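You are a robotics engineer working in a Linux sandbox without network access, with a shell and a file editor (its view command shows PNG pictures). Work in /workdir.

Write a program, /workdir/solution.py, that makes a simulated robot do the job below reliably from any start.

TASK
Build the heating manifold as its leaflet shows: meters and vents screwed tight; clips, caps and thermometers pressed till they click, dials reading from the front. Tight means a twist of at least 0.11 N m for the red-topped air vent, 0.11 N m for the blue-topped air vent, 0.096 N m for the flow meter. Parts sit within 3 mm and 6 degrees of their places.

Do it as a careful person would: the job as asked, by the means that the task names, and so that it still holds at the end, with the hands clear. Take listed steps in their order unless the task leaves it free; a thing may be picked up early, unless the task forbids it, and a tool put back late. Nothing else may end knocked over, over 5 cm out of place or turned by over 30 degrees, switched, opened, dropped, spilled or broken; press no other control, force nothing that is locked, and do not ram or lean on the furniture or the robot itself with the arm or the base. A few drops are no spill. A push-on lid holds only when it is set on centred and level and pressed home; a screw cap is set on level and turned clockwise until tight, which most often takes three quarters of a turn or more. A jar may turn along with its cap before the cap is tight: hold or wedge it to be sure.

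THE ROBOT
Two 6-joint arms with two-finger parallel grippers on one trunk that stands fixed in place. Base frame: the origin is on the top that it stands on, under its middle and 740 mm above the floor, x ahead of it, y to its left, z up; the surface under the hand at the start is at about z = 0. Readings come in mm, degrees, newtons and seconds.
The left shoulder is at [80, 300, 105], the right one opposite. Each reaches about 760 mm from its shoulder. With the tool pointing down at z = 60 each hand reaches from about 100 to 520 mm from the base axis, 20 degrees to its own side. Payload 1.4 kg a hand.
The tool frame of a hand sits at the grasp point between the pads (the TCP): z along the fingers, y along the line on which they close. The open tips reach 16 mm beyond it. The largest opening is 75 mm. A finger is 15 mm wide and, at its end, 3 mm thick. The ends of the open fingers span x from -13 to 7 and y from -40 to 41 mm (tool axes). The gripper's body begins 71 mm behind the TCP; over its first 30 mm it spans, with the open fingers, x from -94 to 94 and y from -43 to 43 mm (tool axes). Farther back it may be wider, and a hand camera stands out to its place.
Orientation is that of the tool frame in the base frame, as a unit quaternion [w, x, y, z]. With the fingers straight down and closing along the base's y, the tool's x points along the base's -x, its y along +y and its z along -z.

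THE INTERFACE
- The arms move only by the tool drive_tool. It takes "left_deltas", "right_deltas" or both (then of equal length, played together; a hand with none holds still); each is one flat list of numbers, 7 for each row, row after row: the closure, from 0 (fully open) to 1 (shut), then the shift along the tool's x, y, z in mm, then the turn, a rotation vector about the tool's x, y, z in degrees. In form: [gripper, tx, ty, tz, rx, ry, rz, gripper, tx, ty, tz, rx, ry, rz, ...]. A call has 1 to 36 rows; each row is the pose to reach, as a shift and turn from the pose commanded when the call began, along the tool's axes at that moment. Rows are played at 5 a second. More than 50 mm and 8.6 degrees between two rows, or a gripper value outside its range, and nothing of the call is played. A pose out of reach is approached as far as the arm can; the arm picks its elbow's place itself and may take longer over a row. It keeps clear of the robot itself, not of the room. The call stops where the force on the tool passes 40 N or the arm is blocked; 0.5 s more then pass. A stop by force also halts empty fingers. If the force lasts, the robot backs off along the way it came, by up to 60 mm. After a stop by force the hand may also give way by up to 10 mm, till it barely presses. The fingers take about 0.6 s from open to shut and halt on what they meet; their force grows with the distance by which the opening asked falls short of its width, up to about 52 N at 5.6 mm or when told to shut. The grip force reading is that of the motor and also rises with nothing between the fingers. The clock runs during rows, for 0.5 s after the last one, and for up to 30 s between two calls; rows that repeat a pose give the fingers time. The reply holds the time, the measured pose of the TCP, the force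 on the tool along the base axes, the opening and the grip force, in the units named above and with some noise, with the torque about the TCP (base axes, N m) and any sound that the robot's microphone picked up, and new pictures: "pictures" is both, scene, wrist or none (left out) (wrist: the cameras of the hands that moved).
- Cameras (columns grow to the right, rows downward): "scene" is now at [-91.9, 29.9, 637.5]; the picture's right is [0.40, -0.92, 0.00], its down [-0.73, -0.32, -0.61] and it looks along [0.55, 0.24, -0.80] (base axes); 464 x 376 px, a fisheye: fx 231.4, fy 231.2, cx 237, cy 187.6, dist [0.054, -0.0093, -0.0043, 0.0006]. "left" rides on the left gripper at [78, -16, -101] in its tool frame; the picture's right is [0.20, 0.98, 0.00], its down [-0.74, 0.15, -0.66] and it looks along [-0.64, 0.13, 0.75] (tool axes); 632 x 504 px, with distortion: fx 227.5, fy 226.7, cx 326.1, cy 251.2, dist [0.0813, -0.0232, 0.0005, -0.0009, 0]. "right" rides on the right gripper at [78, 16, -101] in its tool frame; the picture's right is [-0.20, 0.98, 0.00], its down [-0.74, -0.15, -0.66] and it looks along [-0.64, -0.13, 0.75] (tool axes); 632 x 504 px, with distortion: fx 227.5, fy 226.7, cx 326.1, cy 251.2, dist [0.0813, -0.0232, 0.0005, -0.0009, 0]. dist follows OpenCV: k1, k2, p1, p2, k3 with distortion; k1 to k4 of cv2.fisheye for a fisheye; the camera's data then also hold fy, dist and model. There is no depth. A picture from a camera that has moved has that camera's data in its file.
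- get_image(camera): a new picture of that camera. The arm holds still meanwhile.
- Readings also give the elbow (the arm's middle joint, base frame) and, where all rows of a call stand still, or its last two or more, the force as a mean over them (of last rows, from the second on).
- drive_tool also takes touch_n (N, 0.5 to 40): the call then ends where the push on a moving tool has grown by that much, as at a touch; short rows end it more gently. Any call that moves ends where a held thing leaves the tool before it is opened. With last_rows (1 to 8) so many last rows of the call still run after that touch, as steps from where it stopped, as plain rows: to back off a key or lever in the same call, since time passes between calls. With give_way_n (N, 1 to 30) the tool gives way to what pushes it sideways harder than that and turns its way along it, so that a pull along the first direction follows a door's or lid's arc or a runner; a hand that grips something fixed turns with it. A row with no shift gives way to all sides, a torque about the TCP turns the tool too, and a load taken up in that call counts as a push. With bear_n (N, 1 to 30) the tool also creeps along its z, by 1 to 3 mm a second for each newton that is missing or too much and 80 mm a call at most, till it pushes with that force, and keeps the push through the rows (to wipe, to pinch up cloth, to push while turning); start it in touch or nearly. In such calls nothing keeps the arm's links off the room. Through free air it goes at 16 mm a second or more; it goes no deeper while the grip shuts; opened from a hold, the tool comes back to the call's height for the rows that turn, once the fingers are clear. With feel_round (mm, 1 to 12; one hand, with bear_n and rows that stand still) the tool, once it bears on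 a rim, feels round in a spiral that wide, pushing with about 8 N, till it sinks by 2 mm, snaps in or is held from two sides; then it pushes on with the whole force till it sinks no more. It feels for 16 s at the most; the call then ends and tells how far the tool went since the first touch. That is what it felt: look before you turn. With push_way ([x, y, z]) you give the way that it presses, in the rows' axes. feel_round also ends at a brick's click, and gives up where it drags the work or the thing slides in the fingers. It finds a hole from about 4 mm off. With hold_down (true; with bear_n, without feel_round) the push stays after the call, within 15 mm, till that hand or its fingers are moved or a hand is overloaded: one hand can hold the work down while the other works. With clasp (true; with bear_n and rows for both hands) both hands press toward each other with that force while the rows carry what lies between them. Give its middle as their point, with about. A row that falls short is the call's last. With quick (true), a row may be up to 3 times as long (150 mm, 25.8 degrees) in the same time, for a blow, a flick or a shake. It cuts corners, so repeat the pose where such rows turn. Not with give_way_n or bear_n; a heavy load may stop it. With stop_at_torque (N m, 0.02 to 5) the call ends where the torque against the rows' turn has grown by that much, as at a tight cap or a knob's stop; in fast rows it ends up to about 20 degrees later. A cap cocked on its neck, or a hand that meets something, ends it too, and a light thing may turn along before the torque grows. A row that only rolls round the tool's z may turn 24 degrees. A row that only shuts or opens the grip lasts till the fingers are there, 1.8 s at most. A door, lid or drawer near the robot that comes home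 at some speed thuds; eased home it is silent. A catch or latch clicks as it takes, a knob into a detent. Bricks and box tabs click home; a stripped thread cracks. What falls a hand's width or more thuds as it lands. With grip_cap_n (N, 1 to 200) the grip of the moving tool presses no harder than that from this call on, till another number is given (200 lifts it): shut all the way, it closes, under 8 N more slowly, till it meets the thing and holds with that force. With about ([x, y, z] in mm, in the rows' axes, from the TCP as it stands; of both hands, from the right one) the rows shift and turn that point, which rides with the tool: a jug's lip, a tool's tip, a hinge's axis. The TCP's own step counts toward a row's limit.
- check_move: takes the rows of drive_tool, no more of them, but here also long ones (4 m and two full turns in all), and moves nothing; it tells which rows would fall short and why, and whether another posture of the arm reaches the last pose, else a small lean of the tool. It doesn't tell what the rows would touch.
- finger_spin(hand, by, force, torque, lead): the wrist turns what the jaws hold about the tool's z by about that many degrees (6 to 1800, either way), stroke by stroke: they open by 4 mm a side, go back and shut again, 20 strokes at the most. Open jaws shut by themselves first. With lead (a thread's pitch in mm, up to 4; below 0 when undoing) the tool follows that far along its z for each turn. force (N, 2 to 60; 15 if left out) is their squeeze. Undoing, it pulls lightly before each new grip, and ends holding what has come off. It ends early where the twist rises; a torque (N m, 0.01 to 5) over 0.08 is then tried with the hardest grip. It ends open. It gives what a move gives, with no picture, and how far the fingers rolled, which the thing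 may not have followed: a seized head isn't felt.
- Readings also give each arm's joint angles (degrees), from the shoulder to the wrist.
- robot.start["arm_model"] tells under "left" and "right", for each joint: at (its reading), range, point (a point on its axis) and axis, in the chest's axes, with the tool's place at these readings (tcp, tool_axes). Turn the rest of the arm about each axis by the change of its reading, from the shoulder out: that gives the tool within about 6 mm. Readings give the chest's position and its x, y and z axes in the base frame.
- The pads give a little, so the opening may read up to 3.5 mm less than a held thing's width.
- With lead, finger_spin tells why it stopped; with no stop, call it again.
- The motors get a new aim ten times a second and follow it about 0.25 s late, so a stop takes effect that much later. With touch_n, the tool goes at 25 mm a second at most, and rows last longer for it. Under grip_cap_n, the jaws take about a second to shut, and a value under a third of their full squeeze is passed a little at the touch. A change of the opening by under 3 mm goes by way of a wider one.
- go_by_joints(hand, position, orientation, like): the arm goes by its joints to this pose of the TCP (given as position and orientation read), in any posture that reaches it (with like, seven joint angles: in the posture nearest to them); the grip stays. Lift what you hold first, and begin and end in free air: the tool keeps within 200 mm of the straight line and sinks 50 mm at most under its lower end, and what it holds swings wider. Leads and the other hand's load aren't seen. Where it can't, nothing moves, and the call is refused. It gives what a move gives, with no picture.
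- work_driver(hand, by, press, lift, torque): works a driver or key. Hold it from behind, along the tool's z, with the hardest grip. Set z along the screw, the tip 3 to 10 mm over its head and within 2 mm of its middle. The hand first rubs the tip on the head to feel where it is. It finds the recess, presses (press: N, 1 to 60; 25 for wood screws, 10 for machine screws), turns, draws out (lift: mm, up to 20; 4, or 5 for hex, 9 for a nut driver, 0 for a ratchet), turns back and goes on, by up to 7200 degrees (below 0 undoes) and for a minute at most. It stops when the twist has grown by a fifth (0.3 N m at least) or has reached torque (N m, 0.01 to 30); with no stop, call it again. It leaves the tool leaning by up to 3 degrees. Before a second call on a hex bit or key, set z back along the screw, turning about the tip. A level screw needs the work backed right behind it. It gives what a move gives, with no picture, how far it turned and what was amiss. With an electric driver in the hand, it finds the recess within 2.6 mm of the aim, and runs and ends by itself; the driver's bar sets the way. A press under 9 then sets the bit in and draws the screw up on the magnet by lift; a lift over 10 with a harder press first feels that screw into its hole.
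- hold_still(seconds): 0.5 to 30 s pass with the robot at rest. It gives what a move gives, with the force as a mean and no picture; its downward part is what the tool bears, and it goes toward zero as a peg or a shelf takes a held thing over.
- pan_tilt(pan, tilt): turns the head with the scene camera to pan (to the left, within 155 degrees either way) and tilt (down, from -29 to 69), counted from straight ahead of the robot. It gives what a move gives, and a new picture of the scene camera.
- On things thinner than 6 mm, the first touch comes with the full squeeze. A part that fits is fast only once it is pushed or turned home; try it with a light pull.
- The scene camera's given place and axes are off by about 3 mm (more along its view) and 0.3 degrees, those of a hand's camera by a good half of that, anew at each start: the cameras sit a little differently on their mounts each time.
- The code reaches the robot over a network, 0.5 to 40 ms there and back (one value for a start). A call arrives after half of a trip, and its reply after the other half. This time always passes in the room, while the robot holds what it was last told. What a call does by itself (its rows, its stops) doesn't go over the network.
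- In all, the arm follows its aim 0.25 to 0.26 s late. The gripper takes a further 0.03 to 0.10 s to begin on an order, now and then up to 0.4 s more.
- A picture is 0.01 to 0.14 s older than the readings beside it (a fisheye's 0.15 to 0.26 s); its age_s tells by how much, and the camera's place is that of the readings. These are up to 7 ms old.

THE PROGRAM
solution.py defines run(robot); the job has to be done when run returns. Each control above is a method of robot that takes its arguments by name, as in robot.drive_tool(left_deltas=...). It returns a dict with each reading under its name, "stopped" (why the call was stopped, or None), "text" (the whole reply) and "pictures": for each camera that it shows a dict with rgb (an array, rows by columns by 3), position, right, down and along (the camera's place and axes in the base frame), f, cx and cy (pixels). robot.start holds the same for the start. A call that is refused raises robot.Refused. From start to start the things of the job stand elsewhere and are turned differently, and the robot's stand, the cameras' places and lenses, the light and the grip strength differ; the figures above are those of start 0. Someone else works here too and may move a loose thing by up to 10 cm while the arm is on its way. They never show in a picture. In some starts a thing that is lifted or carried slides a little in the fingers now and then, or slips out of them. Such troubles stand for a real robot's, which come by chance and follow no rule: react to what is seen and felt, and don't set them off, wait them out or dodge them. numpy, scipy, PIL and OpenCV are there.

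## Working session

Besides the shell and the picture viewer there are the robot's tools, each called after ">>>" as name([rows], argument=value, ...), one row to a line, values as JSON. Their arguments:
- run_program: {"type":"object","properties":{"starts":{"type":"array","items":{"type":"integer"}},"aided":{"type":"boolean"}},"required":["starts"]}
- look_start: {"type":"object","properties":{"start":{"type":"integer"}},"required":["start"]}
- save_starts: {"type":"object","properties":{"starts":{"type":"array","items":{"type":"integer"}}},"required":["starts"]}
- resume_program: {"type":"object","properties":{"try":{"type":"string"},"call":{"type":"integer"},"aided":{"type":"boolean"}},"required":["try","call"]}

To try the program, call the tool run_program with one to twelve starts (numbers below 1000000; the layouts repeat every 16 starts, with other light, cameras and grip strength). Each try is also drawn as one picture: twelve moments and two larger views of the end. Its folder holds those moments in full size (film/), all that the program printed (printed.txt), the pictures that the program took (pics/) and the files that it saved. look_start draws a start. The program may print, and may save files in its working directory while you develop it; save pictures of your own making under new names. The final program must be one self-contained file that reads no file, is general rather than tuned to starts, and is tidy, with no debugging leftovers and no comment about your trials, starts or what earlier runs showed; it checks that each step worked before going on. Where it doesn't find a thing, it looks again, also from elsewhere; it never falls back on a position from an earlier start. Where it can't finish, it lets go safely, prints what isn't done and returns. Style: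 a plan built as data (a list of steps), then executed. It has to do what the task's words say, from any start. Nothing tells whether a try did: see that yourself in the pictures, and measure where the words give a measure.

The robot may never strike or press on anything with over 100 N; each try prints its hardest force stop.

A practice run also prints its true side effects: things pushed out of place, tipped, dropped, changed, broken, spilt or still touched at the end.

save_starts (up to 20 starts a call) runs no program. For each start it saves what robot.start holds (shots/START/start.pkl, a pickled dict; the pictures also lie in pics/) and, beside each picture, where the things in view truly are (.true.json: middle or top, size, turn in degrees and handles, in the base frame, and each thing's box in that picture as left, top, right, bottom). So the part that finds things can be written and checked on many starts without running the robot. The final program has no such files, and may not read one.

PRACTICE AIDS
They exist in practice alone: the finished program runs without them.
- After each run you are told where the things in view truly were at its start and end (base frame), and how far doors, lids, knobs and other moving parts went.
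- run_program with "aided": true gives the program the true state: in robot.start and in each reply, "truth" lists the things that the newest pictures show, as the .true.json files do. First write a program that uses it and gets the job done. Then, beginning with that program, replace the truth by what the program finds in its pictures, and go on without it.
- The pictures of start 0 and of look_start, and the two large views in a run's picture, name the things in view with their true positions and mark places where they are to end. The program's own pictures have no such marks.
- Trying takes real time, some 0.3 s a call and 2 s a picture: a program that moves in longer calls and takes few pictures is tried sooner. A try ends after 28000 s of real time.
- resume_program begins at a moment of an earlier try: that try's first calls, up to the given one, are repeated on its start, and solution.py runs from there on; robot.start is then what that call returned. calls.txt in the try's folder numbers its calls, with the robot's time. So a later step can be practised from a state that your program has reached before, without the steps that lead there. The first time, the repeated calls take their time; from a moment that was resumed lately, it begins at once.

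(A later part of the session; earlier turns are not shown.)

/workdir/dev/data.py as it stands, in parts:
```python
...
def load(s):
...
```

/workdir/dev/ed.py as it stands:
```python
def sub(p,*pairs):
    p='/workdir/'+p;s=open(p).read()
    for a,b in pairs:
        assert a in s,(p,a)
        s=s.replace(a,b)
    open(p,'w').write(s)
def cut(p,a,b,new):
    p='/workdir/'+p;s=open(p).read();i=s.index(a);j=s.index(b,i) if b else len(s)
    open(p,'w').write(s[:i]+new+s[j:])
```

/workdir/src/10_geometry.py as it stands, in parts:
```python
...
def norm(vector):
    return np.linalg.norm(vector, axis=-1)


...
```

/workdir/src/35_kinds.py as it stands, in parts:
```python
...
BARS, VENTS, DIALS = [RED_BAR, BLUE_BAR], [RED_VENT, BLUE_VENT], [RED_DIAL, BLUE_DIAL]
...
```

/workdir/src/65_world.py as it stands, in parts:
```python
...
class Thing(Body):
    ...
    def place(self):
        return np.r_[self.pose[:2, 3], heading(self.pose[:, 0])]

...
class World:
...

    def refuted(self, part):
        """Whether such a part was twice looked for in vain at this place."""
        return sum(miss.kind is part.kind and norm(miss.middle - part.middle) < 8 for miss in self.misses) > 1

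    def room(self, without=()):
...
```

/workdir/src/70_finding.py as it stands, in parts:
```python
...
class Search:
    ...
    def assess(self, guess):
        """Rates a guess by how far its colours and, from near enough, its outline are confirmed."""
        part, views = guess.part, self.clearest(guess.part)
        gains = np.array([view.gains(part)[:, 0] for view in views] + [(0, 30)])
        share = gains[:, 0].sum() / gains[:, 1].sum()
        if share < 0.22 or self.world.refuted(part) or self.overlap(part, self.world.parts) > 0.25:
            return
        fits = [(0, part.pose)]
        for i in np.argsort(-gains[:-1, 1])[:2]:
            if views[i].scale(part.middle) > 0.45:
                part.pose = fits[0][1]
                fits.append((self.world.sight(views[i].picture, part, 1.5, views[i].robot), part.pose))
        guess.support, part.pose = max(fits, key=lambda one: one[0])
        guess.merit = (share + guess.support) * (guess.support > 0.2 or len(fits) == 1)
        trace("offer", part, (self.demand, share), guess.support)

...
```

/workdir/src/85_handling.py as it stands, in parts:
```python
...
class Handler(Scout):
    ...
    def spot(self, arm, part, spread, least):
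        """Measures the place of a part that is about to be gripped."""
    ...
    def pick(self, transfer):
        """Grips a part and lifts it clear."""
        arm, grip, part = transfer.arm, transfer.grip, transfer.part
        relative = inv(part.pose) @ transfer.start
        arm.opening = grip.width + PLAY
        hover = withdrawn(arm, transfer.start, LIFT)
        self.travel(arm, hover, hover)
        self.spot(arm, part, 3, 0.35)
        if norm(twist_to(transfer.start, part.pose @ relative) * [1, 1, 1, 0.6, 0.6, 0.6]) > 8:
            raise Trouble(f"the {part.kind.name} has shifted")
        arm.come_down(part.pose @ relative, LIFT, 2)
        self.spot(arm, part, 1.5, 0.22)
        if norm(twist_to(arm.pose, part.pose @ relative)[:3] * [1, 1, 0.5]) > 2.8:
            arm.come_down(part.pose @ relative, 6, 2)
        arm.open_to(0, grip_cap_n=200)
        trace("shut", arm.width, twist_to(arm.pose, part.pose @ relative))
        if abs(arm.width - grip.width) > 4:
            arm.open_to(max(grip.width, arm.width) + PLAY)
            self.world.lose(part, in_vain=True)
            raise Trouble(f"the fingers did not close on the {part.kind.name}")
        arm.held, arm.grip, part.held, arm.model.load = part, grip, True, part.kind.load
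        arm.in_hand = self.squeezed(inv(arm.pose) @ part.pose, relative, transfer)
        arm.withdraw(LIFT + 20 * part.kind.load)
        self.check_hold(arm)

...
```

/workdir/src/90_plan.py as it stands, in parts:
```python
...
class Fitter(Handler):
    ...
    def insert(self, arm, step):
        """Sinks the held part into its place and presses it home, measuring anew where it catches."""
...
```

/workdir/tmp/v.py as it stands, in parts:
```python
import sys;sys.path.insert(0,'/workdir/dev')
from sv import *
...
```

>>> run_program(starts=[26,27,32,33,41], aided=true)

```text
start 26: the program crashed; ended at 510 s after 224 calls; force stops 0; side effects: none; picture: runs/020_start26/film.png
truly, at the start (base frame, mm): red-ended manifold bar middle [375.0, 686.0, 37.0], turned 153.0 degrees; blue-ended manifold bar middle [337.0, 524.0, 42.0], turned 3.0 degrees; valve insert middle [163.0, -23.0, 15.0], turned -125.0 degrees; valve insert middle [580.0, -25.0, 15.0], turned 146.0 degrees; valve insert middle [335.0, -111.0, 20.0], turned -90.0 degrees; bar clip middle [265.0, 13.0, 42.0], turned -90.0 degrees; bar clip middle [265.0, -49.0, 42.0], turned -90.0 degrees; bar clip middle [265.0, -111.0, 42.0], turned -90.0 degrees; bar clip middle [265.0, -173.0, 42.0], turned -90.0 degrees; flow meter middle [400.0, 13.0, 38.0], turned -90.0 degrees; flow meter middle [400.0, -49.0, 38.0], turned -90.0 degrees; flow meter middle [400.0, -111.0, 38.0], turned -90.0 degrees; valve cap middle [467.0, -4.0, 32.0], turned 179.0 degrees; valve cap middle [467.0, -49.0, 32.0], turned -90.0 degrees; valve cap middle [479.0, -111.0, 32.0], turned 165.0 degrees; red-topped air vent middle [196.0, -104.0, 30.0], turned 156.0 degrees
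truly, at the end (base frame, mm): red-ended manifold bar middle [383.0, 232.0, 49.0], turned -90.0 degrees; blue-ended manifold bar middle [287.0, 231.0, 49.0], turned -90.0 degrees; valve insert middle [163.0, -23.0, 15.0], turned -125.0 degrees; bar clip middle [383.0, 315.0, 45.0], turned -90.0 degrees; bar clip middle [383.0, 145.0, 45.0], turned -90.0 degrees; bar clip middle [287.0, 315.0, 45.0], turned -90.0 degrees; bar clip middle [287.0, 145.0, 45.0], turned -90.0 degrees; flow meter middle [383.0, 230.0, 94.0], turned -71.0 degrees; flow meter middle [400.0, -49.0, 38.0], turned -90.0 degrees; flow meter middle [400.0, -111.0, 38.0], turned -90.0 degrees; valve cap middle [467.0, -4.0, 32.0], turned 179.0 degrees; valve cap middle [467.0, -49.0, 32.0], turned -90.0 degrees; valve cap middle [479.0, -111.0, 32.0], turned 165.0 degrees; red-topped air vent middle [196.0, -104.0, 30.0], turned 156.0 degrees; blue-topped air vent middle [158.0, -233.0, 30.0], turned -102.0 degrees; dial thermometer middle [393.0, 450.0, 22.0], turned -87.0 degrees
red bar on the plate, set in: no red bar is within reach
Traceback (most recent call last):
  File "solution.py", line 2467, in run
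    try: _run(TAP[0])
         ~~~~^^^^^^^^
  File "solution.py", line 2330, in run
    fitter.carry_out(left[0])
    ~~~~~~~~~~~~~~~~^^^^^^^^^
  File "solution.py", line 2463, in _carry
    _co(self,step);checkpoint(self)
    ~~~^^^^^^^^^^^
  File "solution.py", line 2134, in carry_out
    self.tighten(step)
    ~~~~~~~~~~~~^^^^^^
  File "solution.py", line 2306, in tighten
    idle += [twist] * (height > 1 and not (stopped or testing))
            ~~~~~~~~^~~~~~~~~~~~~~~~~~~~~~~~~~~~~~~~~~~~~~~~~~~
TypeError: can't multiply sequence by non-int of type 'numpy.bool'

start 27: the program crashed; ended at 445 s after 207 calls; force stops 0; side effects: none; picture: runs/020_start27/film.png
truly, at the start (base frame, mm): red-ended manifold bar middle [296.0, 701.0, 37.0], turned 143.0 degrees; blue-ended manifold bar middle [301.0, 530.0, 42.0], turned 5.0 degrees; valve insert middle [196.0, -258.0, 15.0], turned 173.0 degrees; valve insert middle [426.0, 301.0, 15.0], turned 43.0 degrees; valve insert middle [51.0, -162.0, 15.0], turned -47.0 degrees; bar clip middle [215.0, 13.0, 42.0], turned -90.0 degrees; bar clip middle [215.0, -49.0, 42.0], turned -90.0 degrees; bar clip middle [215.0, -111.0, 42.0], turned -90.0 degrees; bar clip middle [197.0, -166.0, 42.0], turned -55.0 degrees; flow meter middle [350.0, 13.0, 38.0], turned -90.0 degrees; flow meter middle [350.0, -49.0, 38.0], turned -90.0 degrees; flow meter middle [350.0, -111.0, 38.0], turned -90.0 degrees; valve cap middle [417.0, 13.0, 32.0], turned -90.0 degrees; valve cap middle [417.0, -49.0, 32.0], turned -90.0 degrees; valve cap middle [417.0, -111.0, 32.0], turned -90.0 degrees; red-topped air vent middle [587.0, -122.0, 30.0], turned -89.0 degrees
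truly, at the end (base frame, mm): red-ended manifold bar middle [333.0, 231.0, 49.0], turned -90.0 degrees; blue-ended manifold bar middle [237.0, 232.0, 49.0], turned -90.0 degrees; valve insert middle [196.0, -258.0, 15.0], turned 173.0 degrees; valve insert middle [426.0, 301.0, 15.0], turned 43.0 degrees; valve insert middle [51.0, -162.0, 15.0], turned -47.0 degrees; bar clip middle [333.0, 315.0, 45.0], turned -90.0 degrees; bar clip middle [333.0, 145.0, 45.0], turned -90.0 degrees; bar clip middle [237.0, 315.0, 45.0], turned -90.0 degrees; bar clip middle [237.0, 145.0, 45.0], turned -90.0 degrees; flow meter middle [333.0, 230.0, 94.0], turned -74.0 degrees; flow meter middle [350.0, -49.0, 38.0], turned -90.0 degrees; flow meter middle [350.0, -111.0, 38.0], turned -90.0 degrees; valve cap middle [417.0, 13.0, 32.0], turned -90.0 degrees; valve cap middle [417.0, -49.0, 32.0], turned -90.0 degrees; valve cap middle [417.0, -111.0, 32.0], turned -90.0 degrees; red-topped air vent middle [587.0, -122.0, 30.0], turned -89.0 degrees
red bar on the plate, set in: no red bar is within reach
Traceback (most recent call last):
  File "solution.py", line 2467, in run
    try: _run(TAP[0])
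         ~~~~^^^^^^^^
  File "solution.py", line 2330, in run
    fitter.carry_out(left[0])
    ~~~~~~~~~~~~~~~~^^^^^^^^^
  File "solution.py", line 2463, in _carry
    _co(self,step);checkpoint(self)
    ~~~^^^^^^^^^^^
  File "solution.py", line 2134, in carry_out
    self.tighten(step)
    ~~~~~~~~~~~~^^^^^^
  File "solution.py", line 2306, in tighten
    idle += [twist] * (height > 1 and not (stopped or testing))
            ~~~~~~~~^~~~~~~~~~~~~~~~~~~~~~~~~~~~~~~~~~~~~~~~~~~
TypeError: can't multiply sequence by non-int of type 'numpy.bool'

start 32: the program crashed; ended at 475 s after 208 calls; force stops 0; side effects: none; picture: runs/020_start32/film.png
truly, at the start (base frame, mm): red-ended manifold bar middle [364.0, 610.0, 42.0], turned 0.0 degrees; blue-ended manifold bar middle [263.0, 718.0, 37.0], turned 11.0 degrees; valve insert middle [536.0, -78.0, 10.0], turned -94.0 degrees; valve insert middle [225.0, -248.0, 15.0], turned -29.0 degrees; bar clip middle [265.0, 13.0, 42.0], turned -90.0 degrees; bar clip middle [265.0, -49.0, 42.0], turned -90.0 degrees; bar clip middle [250.0, -101.0, 42.0], turned 91.0 degrees; bar clip middle [265.0, -173.0, 42.0], turned -90.0 degrees; flow meter middle [400.0, 13.0, 38.0], turned -90.0 degrees; flow meter middle [400.0, -49.0, 38.0], turned -90.0 degrees; flow meter middle [400.0, -111.0, 38.0], turned -90.0 degrees; valve cap middle [467.0, 13.0, 32.0], turned -90.0 degrees; valve cap middle [458.0, -39.0, 32.0], turned -56.0 degrees; valve cap middle [455.0, -104.0, 32.0], turned 100.0 degrees; red-topped air vent middle [644.0, -124.0, 30.0], turned 58.0 degrees; blue-topped air vent middle [124.0, -175.0, 30.0], turned -77.0 degrees
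truly, at the end (base frame, mm): red-ended manifold bar middle [383.0, 232.0, 49.0], turned -90.0 degrees; blue-ended manifold bar middle [287.0, 232.0, 49.0], turned -90.0 degrees; valve insert middle [168.0, 310.0, 15.0], turned -92.0 degrees; valve insert middle [225.0, -248.0, 15.0], turned -29.0 degrees; bar clip middle [383.0, 315.0, 45.0], turned 90.0 degrees; bar clip middle [383.0, 145.0, 45.0], turned -90.0 degrees; bar clip middle [287.0, 315.0, 45.0], turned 90.0 degrees; bar clip middle [287.0, 145.0, 45.0], turned -90.0 degrees; flow meter middle [383.0, 230.0, 94.0], turned -88.0 degrees; flow meter middle [400.0, -49.0, 38.0], turned -90.0 degrees; flow meter middle [400.0, -111.0, 38.0], turned -90.0 degrees; valve cap middle [467.0, 13.0, 32.0], turned -90.0 degrees; valve cap middle [458.0, -39.0, 32.0], turned -56.0 degrees; valve cap middle [455.0, -104.0, 32.0], turned 101.0 degrees; red-topped air vent middle [644.0, -124.0, 30.0], turned 58.0 degrees; blue-topped air vent middle [124.0, -175.0, 30.0], turned -77.0 degrees
blue bar on the plate, set in: no blue bar is within reach
Traceback (most recent call last):
  File "solution.py", line 2467, in run
    try: _run(TAP[0])
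         ~~~~^^^^^^^^
  File "solution.py", line 2330, in run
    fitter.carry_out(left[0])
    ~~~~~~~~~~~~~~~~^^^^^^^^^
  File "solution.py", line 2463, in _carry
    _co(self,step);checkpoint(self)
    ~~~^^^^^^^^^^^
  File "solution.py", line 2134, in carry_out
    self.tighten(step)
    ~~~~~~~~~~~~^^^^^^
  File "solution.py", line 2306, in tighten
    idle += [twist] * (height > 1 and not (stopped or testing))
            ~~~~~~~~^~~~~~~~~~~~~~~~~~~~~~~~~~~~~~~~~~~~~~~~~~~
TypeError: can't multiply sequence by non-int of type 'numpy.bool'

start 33: the program crashed; ended at 457 s after 215 calls; force stops 0; side effects: none; picture: runs/020_start33/film.png
truly, at the start (base frame, mm): red-ended manifold bar middle [290.0, 531.0, 37.0], turned -1.0 degrees; blue-ended manifold bar middle [364.0, 330.0, 42.0], turned 0.0 degrees; valve insert middle [151.0, -222.0, 15.0], turned -120.0 degrees; valve insert middle [198.0, -41.0, 15.0], turned -177.0 degrees; bar clip middle [265.0, -187.0, 42.0], turned -90.0 degrees; bar clip middle [273.0, -236.0, 42.0], turned -81.0 degrees; bar clip middle [265.0, -311.0, 42.0], turned -90.0 degrees; bar clip middle [265.0, -373.0, 42.0], turned -90.0 degrees; flow meter middle [400.0, -187.0, 38.0], turned -90.0 degrees; flow meter middle [400.0, -249.0, 38.0], turned -90.0 degrees; flow meter middle [400.0, -311.0, 38.0], turned -90.0 degrees; valve cap middle [467.0, -187.0, 32.0], turned -90.0 degrees; valve cap middle [467.0, -249.0, 32.0], turned -90.0 degrees; valve cap middle [486.0, -317.0, 32.0], turned 86.0 degrees; red-topped air vent middle [279.0, -465.0, 14.0], turned 10.0 degrees; blue-topped air vent middle [552.0, -247.0, 30.0], turned 91.0 degrees
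truly, at the end (base frame, mm): red-ended manifold bar middle [383.0, 32.0, 49.0], turned -90.0 degrees; blue-ended manifold bar middle [287.0, 32.0, 49.0], turned -90.0 degrees; valve insert middle [156.0, -339.0, 15.0], turned -84.0 degrees; valve insert middle [151.0, -222.0, 15.0], turned -120.0 degrees; valve insert middle [198.0, -41.0, 15.0], turned -177.0 degrees; bar clip middle [383.0, 115.0, 45.0], turned -89.0 degrees; bar clip middle [287.0, 115.0, 45.0], turned -90.0 degrees; bar clip middle [287.0, -55.0, 45.0], turned 90.0 degrees; bar clip middle [383.0, -55.0, 45.0], turned 90.0 degrees; flow meter middle [400.0, -187.0, 38.0], turned -90.0 degrees; flow meter middle [400.0, -249.0, 38.0], turned -90.0 degrees; flow meter middle [383.0, 30.0, 94.0], turned -41.0 degrees; valve cap middle [467.0, -187.0, 32.0], turned -90.0 degrees; valve cap middle [467.0, -249.0, 32.0], turned -90.0 degrees; valve cap middle [486.0, -317.0, 32.0], turned 86.0 degrees; red-topped air vent middle [279.0, -465.0, 14.0], turned 10.0 degrees
blue bar on the plate, set in: the blue bar slipped out of the fingers
Traceback (most recent call last):
  File "solution.py", line 2467, in run
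    try: _run(TAP[0])
         ~~~~^^^^^^^^
  File "solution.py", line 2330, in run
    fitter.carry_out(left[0])
    ~~~~~~~~~~~~~~~~^^^^^^^^^
  File "solution.py", line 2463, in _carry
    _co(self,step);checkpoint(self)
    ~~~^^^^^^^^^^^
  File "solution.py", line 2134, in carry_out
    self.tighten(step)
    ~~~~~~~~~~~~^^^^^^
  File "solution.py", line 2306, in tighten
    idle += [twist] * (height > 1 and not (stopped or testing))
            ~~~~~~~~^~~~~~~~~~~~~~~~~~~~~~~~~~~~~~~~~~~~~~~~~~~
TypeError: can't multiply sequence by non-int of type 'numpy.bool'

start 41: the program crashed; ended at 481 s after 215 calls; force stops 0; side effects: none; picture: runs/020_start41/film.png
truly, at the start (base frame, mm): red-ended manifold bar middle [338.0, 528.0, 42.0], turned 0.0 degrees; blue-ended manifold bar middle [339.0, 448.0, 42.0], turned 0.0 degrees; valve insert middle [229.0, -362.0, 15.0], turned 164.0 degrees; bar clip middle [248.0, -84.0, 42.0], turned 67.0 degrees; bar clip middle [265.0, -149.0, 42.0], turned -90.0 degrees; bar clip middle [263.0, -194.0, 42.0], turned 175.0 degrees; bar clip middle [265.0, -273.0, 42.0], turned -90.0 degrees; flow meter middle [400.0, -87.0, 38.0], turned -90.0 degrees; flow meter middle [400.0, -149.0, 38.0], turned -90.0 degrees; flow meter middle [400.0, -211.0, 38.0], turned -90.0 degrees; valve cap middle [467.0, -87.0, 32.0], turned -90.0 degrees; valve cap middle [467.0, -149.0, 32.0], turned -90.0 degrees; valve cap middle [467.0, -211.0, 32.0], turned -90.0 degrees; red-topped air vent middle [569.0, -125.0, 30.0], turned -139.0 degrees; blue-topped air vent middle [565.0, -263.0, 14.0], turned 90.0 degrees; dial thermometer middle [390.0, 370.0, 22.0], turned -90.0 degrees
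truly, at the end (base frame, mm): red-ended manifold bar middle [383.0, 132.0, 49.0], turned -90.0 degrees; blue-ended manifold bar middle [287.0, 131.0, 49.0], turned -90.0 degrees; valve insert middle [229.0, -362.0, 15.0], turned 164.0 degrees; valve insert middle [200.0, 145.0, 15.0], turned 136.0 degrees; valve insert middle [695.0, -139.0, 15.0], turned 179.0 degrees; bar clip middle [383.0, 45.0, 45.0], turned 90.0 degrees; bar clip middle [383.0, 215.0, 45.0], turned 90.0 degrees; bar clip middle [287.0, 215.0, 45.0], turned 90.0 degrees; bar clip middle [287.0, 45.0, 45.0], turned -90.0 degrees; flow meter middle [383.0, 130.0, 94.0], turned -119.0 degrees; flow meter middle [400.0, -149.0, 38.0], turned -90.0 degrees; flow meter middle [400.0, -211.0, 38.0], turned -90.0 degrees; valve cap middle [467.0, -87.0, 32.0], turned -90.0 degrees; valve cap middle [467.0, -149.0, 32.0], turned -90.0 degrees; valve cap middle [467.0, -211.0, 32.0], turned -90.0 degrees; red-topped air vent middle [569.0, -125.0, 30.0], turned -139.0 degrees
Traceback (most recent call last):
  File "solution.py", line 2467, in run
    try: _run(TAP[0])
         ~~~~^^^^^^^^
  File "solution.py", line 2330, in run
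    fitter.carry_out(left[0])
    ~~~~~~~~~~~~~~~~^^^^^^^^^
  File "solution.py", line 2463, in _carry
    _co(self,step);checkpoint(self)
    ~~~^^^^^^^^^^^
  File "solution.py", line 2134, in carry_out
    self.tighten(step)
    ~~~~~~~~~~~~^^^^^^
  File "solution.py", line 2306, in tighten
    idle += [twist] * (height > 1 and not (stopped or testing))
            ~~~~~~~~^~~~~~~~~~~~~~~~~~~~~~~~~~~~~~~~~~~~~~~~~~~
TypeError: can't multiply sequence by non-int of type 'numpy.bool'
```

```bash
cd /workdir; grep -n "\] \* (" src/*.py | cut -c1-170; for s in 26 27 32 33; do echo "--- $s"; awk '/#### 2 /{exit} {print}' runs/020_start$s/trace.txt | grep -v "came\|sink\|checkpoint" | cut -c1-130 | tail -32; done
```

```text
src/10_geometry.py:98:            flat = local[..., :2] * (t * np.polyval([*d[::-1], 1], t * t) / r)[..., None]
src/50_kinematics.py:40:        self.wrist = self.points[5] + self.axes[5] * ((self.points[4] - self.points[5]) @ self.axes[5])
src/75_planning.py:115:    for rest in [kind.rests[0]] + [lying] * (lying is not kind.rests[0]):
src/80_looking.py:138:                _, frame, lookout = max(offers, key=lambda offer: offer[0] * (1.5 if offer[2].arm is arm else 1))
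src/90_plan.py:143:            arm.follow(arm.line(stage, 2.5) + [arm.model.angles_for(frame) for frame in [*circle, stage] * (stalls > 0)])
src/90_plan.py:235:            idle += [twist] * (height > 1 and not (stopped or testing))
--- 26
29    offer valve insert [337.0 -107.0 20.0]  0.27 0.57 
29    offer valve insert [337.0 -107.0 20.0]  0.30 0.56 
29 hunt ['valve insert', 'blue vent'] right [236.9 -215.3 153.1] 3
31    offer valve insert [337.0 -107.0 20.0]  0.31 0.58 
31    offer valve insert [337.0 -107.0 20.0]  0.31 0.57 
31    offer valve insert [337.0 -107.0 20.0]  0.31 0.56 
31 hunt ['valve insert'] left [519.3 498.5 179.5] 1
34    offer valve insert [337.0 -107.0 20.0]  0.31 0.57 
34    offer valve insert [337.0 -107.0 20.0]  0.31 0.56 
34 hunt ['valve insert'] left [336.5 70.2 159.5] 1
37    offer valve insert [337.0 -107.0 20.0]  0.32 0.59 ACC
37    offer valve insert [337.0 -107.0 20.0]  0.32 0.57 ACC
37 #### 0 red bar on the plate, set in t=137
37 TROUBLE no red bar is within reach
40 hunt ['red bar'] left [421.6 612.0 217.7] 1
42    offer red bar [374.0 690.0 37.0]  0.80 0.54 ACC
42 == red bar [374.2 690.1 37.0] left -15.00 8.73 True
45 spot 0.51 [-0.2 0.1 0.0 0.0 0.0 0.6]
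48 spot 0.45 [-0.9 1.0 0.0 0.0 0.0 -0.1]
49 shut 33.80 [-0.7 1.7 -0.4 -0.1 0.1 -0.1]
53 gauge [4.3] [-2.7 0.6 6.3 -0.5 -3.2 0.6]
56 gauge [4.5] [-0.1 0.4 0.1 -0.4 -0.2 -0.1]
60 press 9.00 [1.4 -1.2 -0.4 -1.1 -0.0 0.0] 
64 confirm 0.53 [0.1 0.4 0.0 0.0 0.0 0.6] T[-0 1 0 yaw 1 tilt 0]
64 #### 1 blue bar on the plate, set in t=192
64 == blue bar [335.2 528.2 42.0] left 15.00 4.33 True
66 spot 0.53 [1.2 0.0 0.0 0.0 0.0 -0.8]
70 spot 0.46 [0.2 -0.1 0.0 0.0 0.0 0.1]
71 shut 34.00 [-1.1 0.2 -1.6 -0.5 0.0 0.5]
74 gauge [4.3] [-0.6 0.4 2.0 -0.3 -0.5 0.1]
79 press 9.00 [0.5 -1.3 -0.8 -0.3 0.6 -0.0] 
83 confirm 0.52 [0.8 -0.2 0.0 0.0 0.0 -0.2] T[1 -0 0 yaw 0 tilt 0]
--- 27
26    offer red bar [296.0 705.0 37.0]  0.51 0.52 ACC
26    offer red bar [296.0 705.0 37.0]  0.51 0.52 ACC
26    offer red bar [296.0 705.0 37.0]  0.51 0.52 ACC
26    offer red bar [296.0 705.0 37.0]  0.51 0.52 ACC
26    offer red bar [296.0 705.0 37.0]  0.52 0.52 ACC
26    offer blue bar [299.0 534.0 42.0]  0.68 0.49 ACC
26    offer blue bar [299.0 534.0 42.0]  0.68 0.49 ACC
26    offer blue bar [299.0 534.0 42.0]  0.69 0.49 ACC
26    offer red bar [296.0 705.0 37.0]  0.51 0.52 ACC
26    offer clip [193.0 -161.0 42.0]  0.56 0.35 
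26 hunt ['valve insert'] right [215.9 -143.9 173.5] 1
29    offer valve insert [48.0 -157.0 14.0]  0.84 0.38 ACC
29    offer valve insert [48.0 -157.0 14.0]  0.83 0.38 ACC
29 #### 0 red bar on the plate, set in t=105
29 TROUBLE no red bar is within reach
31 hunt ['red bar'] left [294.9 657.6 169.7] 0
34    offer red bar [293.0 705.0 37.0]  0.77 0.47 ACC
34 == red bar [293.3 705.5 37.0] left 15.00 5.52 True
36 spot 0.48 [1.0 0.2 0.0 0.0 0.0 -0.7]
39 spot 0.49 [1.5 0.4 0.0 0.0 0.0 1.1]
40 shut 33.90 [1.5 0.2 -1.2 -0.1 0.1 1.1]
44 gauge [4.4] [1.7 -0.6 -0.7 -0.1 0.9 -0.9]
49 press 9.00 [-1.1 2.2 1.4 0.4 -0.1 0.3] 
53 confirm 0.46 [0.6 0.3 0.0 0.0 0.0 -0.4] T[0 1 0 yaw 0 tilt 0]
53 #### 1 blue bar on the plate, set in t=155
53 == blue bar [299.3 534.2 42.0] left 15.00 4.50 True
55 spot 0.52 [0.4 -0.3 0.0 0.0 0.0 -0.4]
57 spot 0.45 [0.4 -0.0 0.0 0.0 0.0 0.1]
58 shut 33.70 [1.1 0.5 -0.4 0.1 0.2 -0.1]
61 gauge [4.1] [1.0 -1.4 -0.2 0.9 0.5 -0.5]
66 press 9.00 [-2.2 -0.2 0.0 -0.2 0.2 0.1] 
70 confirm 0.49 [-0.3 0.1 0.0 0.0 0.0 -0.2] T[0 1 0 yaw 0 tilt 0]
--- 32
26    offer red bar [372.0 606.0 42.0]  0.62 0.52 ACC
26    offer red bar [372.0 606.0 42.0]  0.62 0.51 ACC
26    offer blue bar [272.0 718.0 37.0]  0.44 0.32 
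26    offer blue bar [321.0 725.0 37.0]  0.34 0.36 
26    offer red bar [372.0 606.0 42.0]  0.61 0.52 ACC
26    offer valve insert [538.0 -84.0 14.0]  0.71 0.38 ACC
26 hunt ['blue vent'] right [49.5 -616.0 193.1] 8
29 hunt ['blue vent'] right [329.5 -129.5 154.3] 3
32 #### 0 red bar on the plate, set in t=119
32 == red bar [372.2 605.6 42.0] left 22.50 4.94 True
35 spot 0.51 [-1.0 0.4 0.0 0.0 0.0 0.3]
37 spot 0.43 [0.6 -1.0 0.0 0.0 0.0 -0.3]
38 shut 33.80 [0.6 -1.3 -0.7 -0.2 0.1 -0.2]
41 gauge [4.2] [0.9 -1.0 1.7 0.3 -0.2 -0.0]
46 press 9.00 [-2.0 -1.0 -1.1 -0.4 0.1 -0.1] 
50 confirm 0.46 [-0.4 0.5 0.0 0.0 0.0 -0.6] T[0 1 0 yaw 0 tilt 0]
50 #### 1 blue bar on the plate, set in t=155
50 TROUBLE no blue bar is within reach
52 suspect 0.15
53 hunt ['blue bar'] left [206.5 692.4 150.5] 0
55    offer blue bar [272.0 715.0 37.0]  0.88 0.50 ACC
55 == blue bar [271.9 715.1 37.0] left 15.00 4.92 True
57 spot 0.51 [1.9 0.1 0.0 0.0 0.0 0.1]
59 spot 0.46 [-1.3 1.0 0.0 0.0 0.0 -0.5]
60 shut 33.80 [-0.8 0.2 -0.0 0.1 0.1 -0.7]
63 gauge [4.1] [0.5 0.6 1.1 -0.3 -0.1 0.7]
68 press 9.00 [0.1 -0.5 -1.3 -0.1 0.0 -0.0] 
72 confirm 0.49 [0.1 0.3 0.0 0.0 0.0 0.0] T[0 1 0 yaw 0 tilt 0]
--- 33
26    offer red bar [292.0 534.0 37.0]  0.50 0.55 ACC
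26    offer blue bar [366.0 333.0 42.0]  0.68 0.53 ACC
26    offer blue bar [366.0 333.0 42.0]  0.69 0.53 ACC
26    offer blue bar [366.0 333.0 42.0]  0.69 0.53 ACC
26    offer blue bar [366.0 333.0 42.0]  0.66 0.53 ACC
26    offer blue bar [366.0 333.0 42.0]  0.66 0.53 ACC
26    offer blue bar [366.0 333.0 42.0]  0.68 0.53 ACC
26    offer red vent [283.0 -463.0 14.0] lying 0.94 0.52 ACC
26 #### 0 red bar on the plate, set in t=66
26 == red bar [291.6 533.5 37.0] left 22.50 4.02 True
28 spot 0.48 [1.3 -0.2 0.0 0.0 0.0 0.4]
30 spot 0.41 [0.1 0.2 0.0 0.0 0.0 -0.0]
31 shut 33.80 [1.9 0.2 -1.7 -0.0 -0.1 -0.1]
34 gauge [4.0] [-0.2 0.5 1.1 -0.0 -0.3 0.8]
39 press 9.00 [-0.6 -2.1 -2.6 -0.1 0.2 -0.2] 
43 confirm 0.43 [0.6 -0.5 0.0 0.0 0.0 -0.1] T[0 -0 0 yaw 0 tilt 0]
43 #### 1 blue bar on the plate, set in t=125
43 == blue bar [366.3 333.2 42.0] left 15.00 3.89 True
45 spot 0.50 [0.8 -0.2 0.0 0.0 0.0 -0.7]
47 spot 0.43 [0.3 0.1 0.0 0.0 0.0 0.3]
48 shut 33.80 [-0.0 -0.5 1.5 0.1 -0.1 0.0]
49 TROUBLE the blue bar slipped out of the fingers
50   # stopped in row 2 (left hand): the held thing left the tool 
52    offer blue bar [354.0 328.0 54.0]  0.77 0.47 ACC
52    offer blue bar [354.0 328.0 54.0]  0.77 0.47 ACC
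52 == blue bar [354.1 327.5 54.0] left 22.50 4.85 True
54 spot 0.48 [0.1 -0.3 0.0 0.0 0.0 -0.1]
56 spot 0.43 [0.9 -0.4 0.0 0.0 0.0 0.2]
57 shut 34.00 [-0.1 -0.3 0.1 -0.2 0.1 0.2]
60 gauge [3.8] [0.6 0.1 1.0 -0.0 -0.1 0.2]
65 press 9.00 [0.1 0.0 -1.1 0.3 0.2 -0.1] 
69 confirm 0.48 [0.5 0.1 0.0 0.0 0.0 -0.1] T[-0 1 0 yaw 0 tilt 0]
```

```bash
cd /workdir && export OMP_NUM_THREADS=1 OPENBLAS_NUM_THREADS=1; cat > /tmp/e.py <<'E'
import sys; sys.path.insert(0,'/workdir/dev')
from ed import *
sub('src/90_plan.py',('''            idle += [twist] * (height > 1 and not (stopped or testing))
''','''            if height > 1 and not (stopped or testing):
                idle.append(twist)
'''))
sub('src/65_world.py',('''    def refuted(self, part):
        """Whether such a part was twice looked for in vain at this place."""
        return sum(miss.kind is part.kind and norm(miss.middle - part.middle) < 8 for miss in self.misses) > 1
''','''    def missed(self, part):
        """How often such a part was gone for in vain at this place."""
        return sum(miss.kind is part.kind and miss.upright == part.upright and norm(miss.middle - part.middle) < 8
                   for miss in self.misses)
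'''))
sub('src/70_finding.py',(' or self.world.refuted(part)',''),
('''        guess.merit = (share + guess.support) * (guess.support > 0.2 or len(fits) == 1)
''','''        if guess.support > 0.2 or len(fits) == 1:
            guess.merit = max(share + guess.support - 0.22 * self.world.missed(part), 0.1)
'''))
sub('src/85_handling.py',('self.spot(arm, part, 3, 0.35)','self.spot(arm, part, 3, 0.33 if part.kind in BARS or self.world.missed(part) else 0.47)'))
E
python /tmp/e.py; grep -n "\* (\|\* bool\|\* in_vain\|\* not" src/6*.py src/7*.py src/8*.py src/9*.py | grep "\] \*" | cut -c1-150;  python -m pyflakes src/*.py 2>/dev/null | head -3; dev/mk.sh dev/aid.py dev/dbg.py dev/full.py; python - <<'E'
import pickle
L=pickle.load(open('/workdir/runs/020_start33/log.pkl','rb'))
for n,name,k,r in L:
    if 47<=n<=51: print(n,name,round(r.get('time',0),1),r.get('left_position'),r.get('left_gripper_width'),r.get('left_wrist_force'),r.get('heard'),r.get('stopped'))
E
```

```text
src/65_world.py:97:        self.misses += [part] * in_vain
src/75_planning.py:115:    for rest in [kind.rests[0]] + [lying] * (lying is not kind.rests[0]):
src/80_looking.py:61:        return arm.bodies() + [arm.held] * bool(arm.held)
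src/80_looking.py:138:                _, frame, lookout = max(offers, key=lambda offer: offer[0] * (1.5 if offer[2].arm is arm else 1))
src/85_handling.py:185:                self.world.parts += [suspect] * bool(support > PRESENT)
src/90_plan.py:143:            arm.follow(arm.line(stage, 2.5) + [arm.model.angles_for(frame) for frame in [*circle, stage] * (stalls > 0)])
47 get_image 0 None None None None None
48 drive_tool 135.0 [365.6, 330.8, 41.9] 33.8 [2.7, 0.9, 2.5] None None
49 drive_tool 137.2 [359.8, 329.5, 118.5] 0.0 [0.4, 0.1, -2.5] None None
50 drive_tool 137.9 [359.8, 329.9, 119.0] 0.0 [1.7, 0.2, 1.7] None stopped in row 2 (left hand): the held thing left the tool; the commanded pose is now the measured one
51 get_image 0 None None None None None
```

>>> run_program(starts=[42,43,48,49,57], aided=true)

```text
start 42: the program ran to its end; ended at 1429 s after 695 calls; force stops 0; side effects: none; picture: runs/021_start42/film.png
truly, at the start (base frame, mm): red-ended manifold bar middle [375.0, 686.0, 37.0], turned 153.0 degrees; blue-ended manifold bar middle [337.0, 524.0, 42.0], turned 3.0 degrees; valve insert middle [163.0, -23.0, 15.0], turned -125.0 degrees; valve insert middle [580.0, -25.0, 15.0], turned 146.0 degrees; valve insert middle [335.0, -111.0, 20.0], turned -90.0 degrees; bar clip middle [265.0, 13.0, 42.0], turned -90.0 degrees; bar clip middle [265.0, -49.0, 42.0], turned -90.0 degrees; bar clip middle [265.0, -111.0, 42.0], turned -90.0 degrees; bar clip middle [265.0, -173.0, 42.0], turned -90.0 degrees; flow meter middle [400.0, 13.0, 38.0], turned -90.0 degrees; flow meter middle [400.0, -49.0, 38.0], turned -90.0 degrees; flow meter middle [400.0, -111.0, 38.0], turned -90.0 degrees; valve cap middle [467.0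, -4.0, 32.0], turned 179.0 degrees; valve cap middle [467.0, -49.0, 32.0], turned -90.0 degrees; valve cap middle [479.0, -111.0, 32.0], turned 165.0 degrees; red-topped air vent middle [196.0, -104.0, 30.0], turned 156.0 degrees
truly, at the end (base frame, mm): red-ended manifold bar middle [383.0, 231.0, 49.0], turned -90.0 degrees; blue-ended manifold bar middle [287.0, 232.0, 49.0], turned -90.0 degrees; bar clip middle [383.0, 315.0, 45.0], turned -90.0 degrees; bar clip middle [383.0, 145.0, 45.0], turned -90.0 degrees; bar clip middle [287.0, 315.0, 45.0], turned -90.0 degrees; bar clip middle [287.0, 145.0, 45.0], turned -90.0 degrees; flow meter middle [383.0, 230.0, 94.0], turned -75.0 degrees; flow meter middle [383.0, 280.0, 94.0], turned 0.0 degrees; flow meter middle [383.0, 180.0, 94.0], turned -46.0 degrees; valve cap middle [287.0, 181.0, 84.0], turned 153.0 degrees; valve cap middle [287.0, 231.0, 84.0], turned -31.0 degrees; valve cap middle [287.0, 281.0, 84.0], turned 165.0 degrees; red-topped air vent middle [382.0, 109.0, 95.0], turned -145.0 degrees; blue-topped air vent middle [286.0, 110.0, 95.0], turned -43.0 degrees; dial thermometer middle [384.0, 351.0, 83.0], turned -91.0 degrees; dial thermometer middle [288.0, 352.0, 83.0], turned -90.0 degrees
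red bar on the plate, set in: no red bar is within reach
valve cap on the blue bar, pressed till it clicks: the valve cap is not where it was seen
The manifold is built.

start 43: the program ran to its end; ended at 1344 s after 638 calls; force stops 0; side effects: none; picture: runs/021_start43/film.png
truly, at the start (base frame, mm): red-ended manifold bar middle [296.0, 701.0, 37.0], turned 143.0 degrees; blue-ended manifold bar middle [301.0, 530.0, 42.0], turned 5.0 degrees; valve insert middle [196.0, -258.0, 15.0], turned 173.0 degrees; valve insert middle [426.0, 301.0, 15.0], turned 43.0 degrees; valve insert middle [51.0, -162.0, 15.0], turned -47.0 degrees; bar clip middle [215.0, 13.0, 42.0], turned -90.0 degrees; bar clip middle [215.0, -49.0, 42.0], turned -90.0 degrees; bar clip middle [215.0, -111.0, 42.0], turned -90.0 degrees; bar clip middle [197.0, -166.0, 42.0], turned -55.0 degrees; flow meter middle [350.0, 13.0, 38.0], turned -90.0 degrees; flow meter middle [350.0, -49.0, 38.0], turned -90.0 degrees; flow meter middle [350.0, -111.0, 38.0], turned -90.0 degrees; valve cap middle [417.0, 13.0, 32.0], turned -90.0 degrees; valve cap middle [417.0, -49.0, 32.0], turned -90.0 degrees; valve cap middle [417.0, -111.0, 32.0], turned -90.0 degrees; red-topped air vent middle [587.0, -122.0, 30.0], turned -89.0 degrees
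truly, at the end (base frame, mm): red-ended manifold bar middle [333.0, 232.0, 49.0], turned -90.0 degrees; blue-ended manifold bar middle [237.0, 231.0, 49.0], turned -90.0 degrees; bar clip middle [333.0, 315.0, 45.0], turned -90.0 degrees; bar clip middle [333.0, 145.0, 45.0], turned -90.0 degrees; bar clip middle [237.0, 315.0, 45.0], turned -90.0 degrees; bar clip middle [237.0, 145.0, 45.0], turned -90.0 degrees; flow meter middle [333.0, 230.0, 94.0], turned -89.0 degrees; flow meter middle [333.0, 280.0, 94.0], turned -30.0 degrees; flow meter middle [333.0, 180.0, 94.0], turned -31.0 degrees; valve cap middle [237.0, 179.0, 84.0], turned -31.0 degrees; valve cap middle [237.0, 279.0, 84.0], turned -106.0 degrees; valve cap middle [237.0, 229.0, 84.0], turned -62.0 degrees; red-topped air vent middle [332.0, 109.0, 95.0], turned -44.0 degrees; blue-topped air vent middle [236.0, 108.0, 95.0], turned -159.0 degrees; dial thermometer middle [334.0, 351.0, 83.0], turned -91.0 degrees; dial thermometer middle [238.0, 350.0, 83.0], turned -89.0 degrees
The manifold is built.

start 48: the program ran to its end; ended at 1499 s after 725 calls; force stops 0; side effects: none; picture: runs/021_start48/film.png
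truly, at the start (base frame, mm): red-ended manifold bar middle [364.0, 610.0, 42.0], turned 0.0 degrees; blue-ended manifold bar middle [263.0, 718.0, 37.0], turned 11.0 degrees; valve insert middle [168.0, 310.0, 15.0], turned -92.0 degrees; valve insert middle [536.0, -78.0, 10.0], turned -94.0 degrees; valve insert middle [225.0, -248.0, 15.0], turned -29.0 degrees; bar clip middle [265.0, 13.0, 42.0], turned -90.0 degrees; bar clip middle [265.0, -49.0, 42.0], turned -90.0 degrees; bar clip middle [250.0, -101.0, 42.0], turned 91.0 degrees; bar clip middle [265.0, -173.0, 42.0], turned -90.0 degrees; flow meter middle [400.0, 13.0, 38.0], turned -90.0 degrees; flow meter middle [400.0, -49.0, 38.0], turned -90.0 degrees; flow meter middle [400.0, -111.0, 38.0], turned -90.0 degrees; valve cap middle [467.0, 13.0, 32.0], turned -90.0 degrees; valve cap middle [458.0, -39.0, 32.0], turned -56.0 degrees; valve cap middle [455.0, -104.0, 32.0], turned 100.0 degrees; red-topped air vent middle [644.0, -124.0, 30.0], turned 58.0 degrees
truly, at the end (base frame, mm): red-ended manifold bar middle [383.0, 231.0, 49.0], turned -90.0 degrees; blue-ended manifold bar middle [287.0, 232.0, 49.0], turned -90.0 degrees; bar clip middle [383.0, 315.0, 45.0], turned 90.0 degrees; bar clip middle [383.0, 145.0, 45.0], turned -90.0 degrees; bar clip middle [287.0, 315.0, 45.0], turned 90.0 degrees; bar clip middle [287.0, 145.0, 45.0], turned -91.0 degrees; flow meter middle [383.0, 230.0, 94.0], turned -75.0 degrees; flow meter middle [383.0, 280.0, 94.0], turned 44.0 degrees; flow meter middle [383.0, 180.0, 94.0], turned -15.0 degrees; valve cap middle [287.0, 180.0, 84.0], turned -44.0 degrees; valve cap middle [287.0, 230.0, 84.0], turned -41.0 degrees; valve cap middle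 [287.0, 280.0, 84.0], turned 100.0 degrees; red-topped air vent middle [382.0, 109.0, 95.0], turned 89.0 degrees; blue-topped air vent middle [286.0, 109.0, 95.0], turned -16.0 degrees; dial thermometer middle [384.0, 351.0, 83.0], turned -90.0 degrees; dial thermometer middle [287.0, 351.0, 83.0], turned -90.0 degrees
blue bar on the plate, set in: no blue bar is within reach
valve insert on the blue bar, set in: the part does not go in
The manifold is built.

start 49: the program ran to its end; ended at 1428 s after 609 calls; force stops 0; side effects: none; picture: runs/021_start49/film.png
truly, at the start (base frame, mm): red-ended manifold bar middle [290.0, 531.0, 37.0], turned -1.0 degrees; blue-ended manifold bar middle [364.0, 330.0, 42.0], turned 0.0 degrees; valve insert middle [151.0, -222.0, 15.0], turned -120.0 degrees; valve insert middle [198.0, -41.0, 15.0], turned -177.0 degrees; bar clip middle [265.0, -187.0, 42.0], turned -90.0 degrees; bar clip middle [273.0, -236.0, 42.0], turned -81.0 degrees; bar clip middle [265.0, -311.0, 42.0], turned -90.0 degrees; bar clip middle [265.0, -373.0, 42.0], turned -90.0 degrees; flow meter middle [400.0, -187.0, 38.0], turned -90.0 degrees; flow meter middle [400.0, -249.0, 38.0], turned -90.0 degrees; flow meter middle [400.0, -311.0, 38.0], turned -90.0 degrees; valve cap middle [467.0, -187.0, 32.0], turned -90.0 degrees; valve cap middle [467.0, -249.0, 32.0], turned -90.0 degrees; valve cap middle [486.0, -317.0, 32.0], turned 86.0 degrees; red-topped air vent middle [279.0, -465.0, 14.0], turned 10.0 degrees; blue-topped air vent middle [552.0, -247.0, 30.0], turned 91.0 degrees
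truly, at the end (base frame, mm): red-ended manifold bar middle [383.0, 32.0, 49.0], turned -90.0 degrees; blue-ended manifold bar middle [287.0, 32.0, 49.0], turned -90.0 degrees; bar clip middle [383.0, 115.0, 45.0], turned -90.0 degrees; bar clip middle [287.0, 115.0, 45.0], turned -90.0 degrees; bar clip middle [287.0, -55.0, 45.0], turned 90.0 degrees; bar clip middle [383.0, -55.0, 45.0], turned 90.0 degrees; flow meter middle [383.0, -20.0, 94.0], turned -16.0 degrees; flow meter middle [383.0, 80.0, 94.0], turned -45.0 degrees; flow meter middle [383.0, 30.0, 94.0], turned -45.0 degrees; valve cap middle [286.0, -20.0, 84.0], turned -46.0 degrees; valve cap middle [287.0, 80.0, 84.0], turned -60.0 degrees; valve cap middle [287.0, 30.0, 84.0], turned 146.0 degrees; red-topped air vent middle [279.0, -465.0, 14.0], turned 10.0 degrees; blue-topped air vent middle [552.0, -247.0, 30.0], turned 91.0 degrees; dial thermometer middle [415.0, 252.0, 22.0], turned -90.0 degrees; dial thermometer middle [315.0, 252.0, 22.0], turned -90.0 degrees
red bar on the plate, set in: no red bar is within reach
red vent on the red bar, screwed tight: no red vent is within reach
red vent on the red bar, screwed tight: no red vent is within reach
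red vent on the red bar, screwed tight: no red vent is within reach
red vent on the red bar, screwed tight: no red vent is within reach
red vent on the red bar, screwed tight: no red vent is within reach
red vent on the red bar, screwed tight: no red vent is to be found
red vent on the red bar, screwed tight: no red vent is to be found
red vent on the red bar, screwed tight: no red vent is within reach
Stopping: it did not work in several attempts
Not done: red vent on the red bar, screwed tight
Not done: blue vent on the blue bar, screwed tight
Not done: red thermometer on the red bar, pressed till it clicks
Not done: blue thermometer on the blue bar, pressed till it clicks

start 57: the program ran to its end; ended at 1447 s after 700 calls; force stops 0; side effects: none; picture: runs/021_start57/film.png
truly, at the start (base frame, mm): red-ended manifold bar middle [338.0, 528.0, 42.0], turned 0.0 degrees; blue-ended manifold bar middle [339.0, 448.0, 42.0], turned 0.0 degrees; valve insert middle [229.0, -362.0, 15.0], turned 164.0 degrees; bar clip middle [248.0, -84.0, 42.0], turned 67.0 degrees; bar clip middle [265.0, -149.0, 42.0], turned -90.0 degrees; bar clip middle [263.0, -194.0, 42.0], turned 175.0 degrees; bar clip middle [265.0, -273.0, 42.0], turned -90.0 degrees; flow meter middle [400.0, -87.0, 38.0], turned -90.0 degrees; flow meter middle [400.0, -149.0, 38.0], turned -90.0 degrees; flow meter middle [400.0, -211.0, 38.0], turned -90.0 degrees; valve cap middle [467.0, -87.0, 32.0], turned -90.0 degrees; valve cap middle [467.0, -149.0, 32.0], turned -90.0 degrees; valve cap middle [467.0, -211.0, 32.0], turned -90.0 degrees; red-topped air vent middle [569.0, -125.0, 30.0], turned -139.0 degrees; blue-topped air vent middle [565.0, -263.0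, 14.0], turned 90.0 degrees; dial thermometer middle [390.0, 370.0, 22.0], turned -90.0 degrees
truly, at the end (base frame, mm): red-ended manifold bar middle [383.0, 132.0, 49.0], turned -90.0 degrees; blue-ended manifold bar middle [287.0, 132.0, 49.0], turned -90.0 degrees; bar clip middle [383.0, 45.0, 45.0], turned 90.0 degrees; bar clip middle [383.0, 215.0, 45.0], turned 90.0 degrees; bar clip middle [287.0, 215.0, 45.0], turned 90.0 degrees; bar clip middle [287.0, 45.0, 45.0], turned -90.0 degrees; flow meter middle [383.0, 130.0, 94.0], turned -105.0 degrees; flow meter middle [383.0, 180.0, 94.0], turned -91.0 degrees; flow meter middle [383.0, 80.0, 94.0], turned -31.0 degrees; valve cap middle [287.0, 80.0, 84.0], turned -15.0 degrees; valve cap middle [287.0, 130.0, 84.0], turned -89.0 degrees; valve cap middle [287.0, 180.0, 84.0], turned -16.0 degrees; red-topped air vent middle [382.0, 9.0, 95.0], turned -80.0 degrees; blue-topped air vent middle [286.0, 9.0, 95.0], turned 157.0 degrees; dial thermometer middle [383.0, 251.0, 83.0], turned -89.0 degrees; dial thermometer middle [287.0, 251.0, 83.0], turned -89.0 degrees
red bar on the plate, set in: the red bar slipped out of the fingers
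red bar on the plate, set in: the red bar is not where it was seen
valve insert on the blue bar, set in: no valve insert is within reach
blue vent on the blue bar, screwed tight: the blue vent is not where it was seen
The manifold is built.
```

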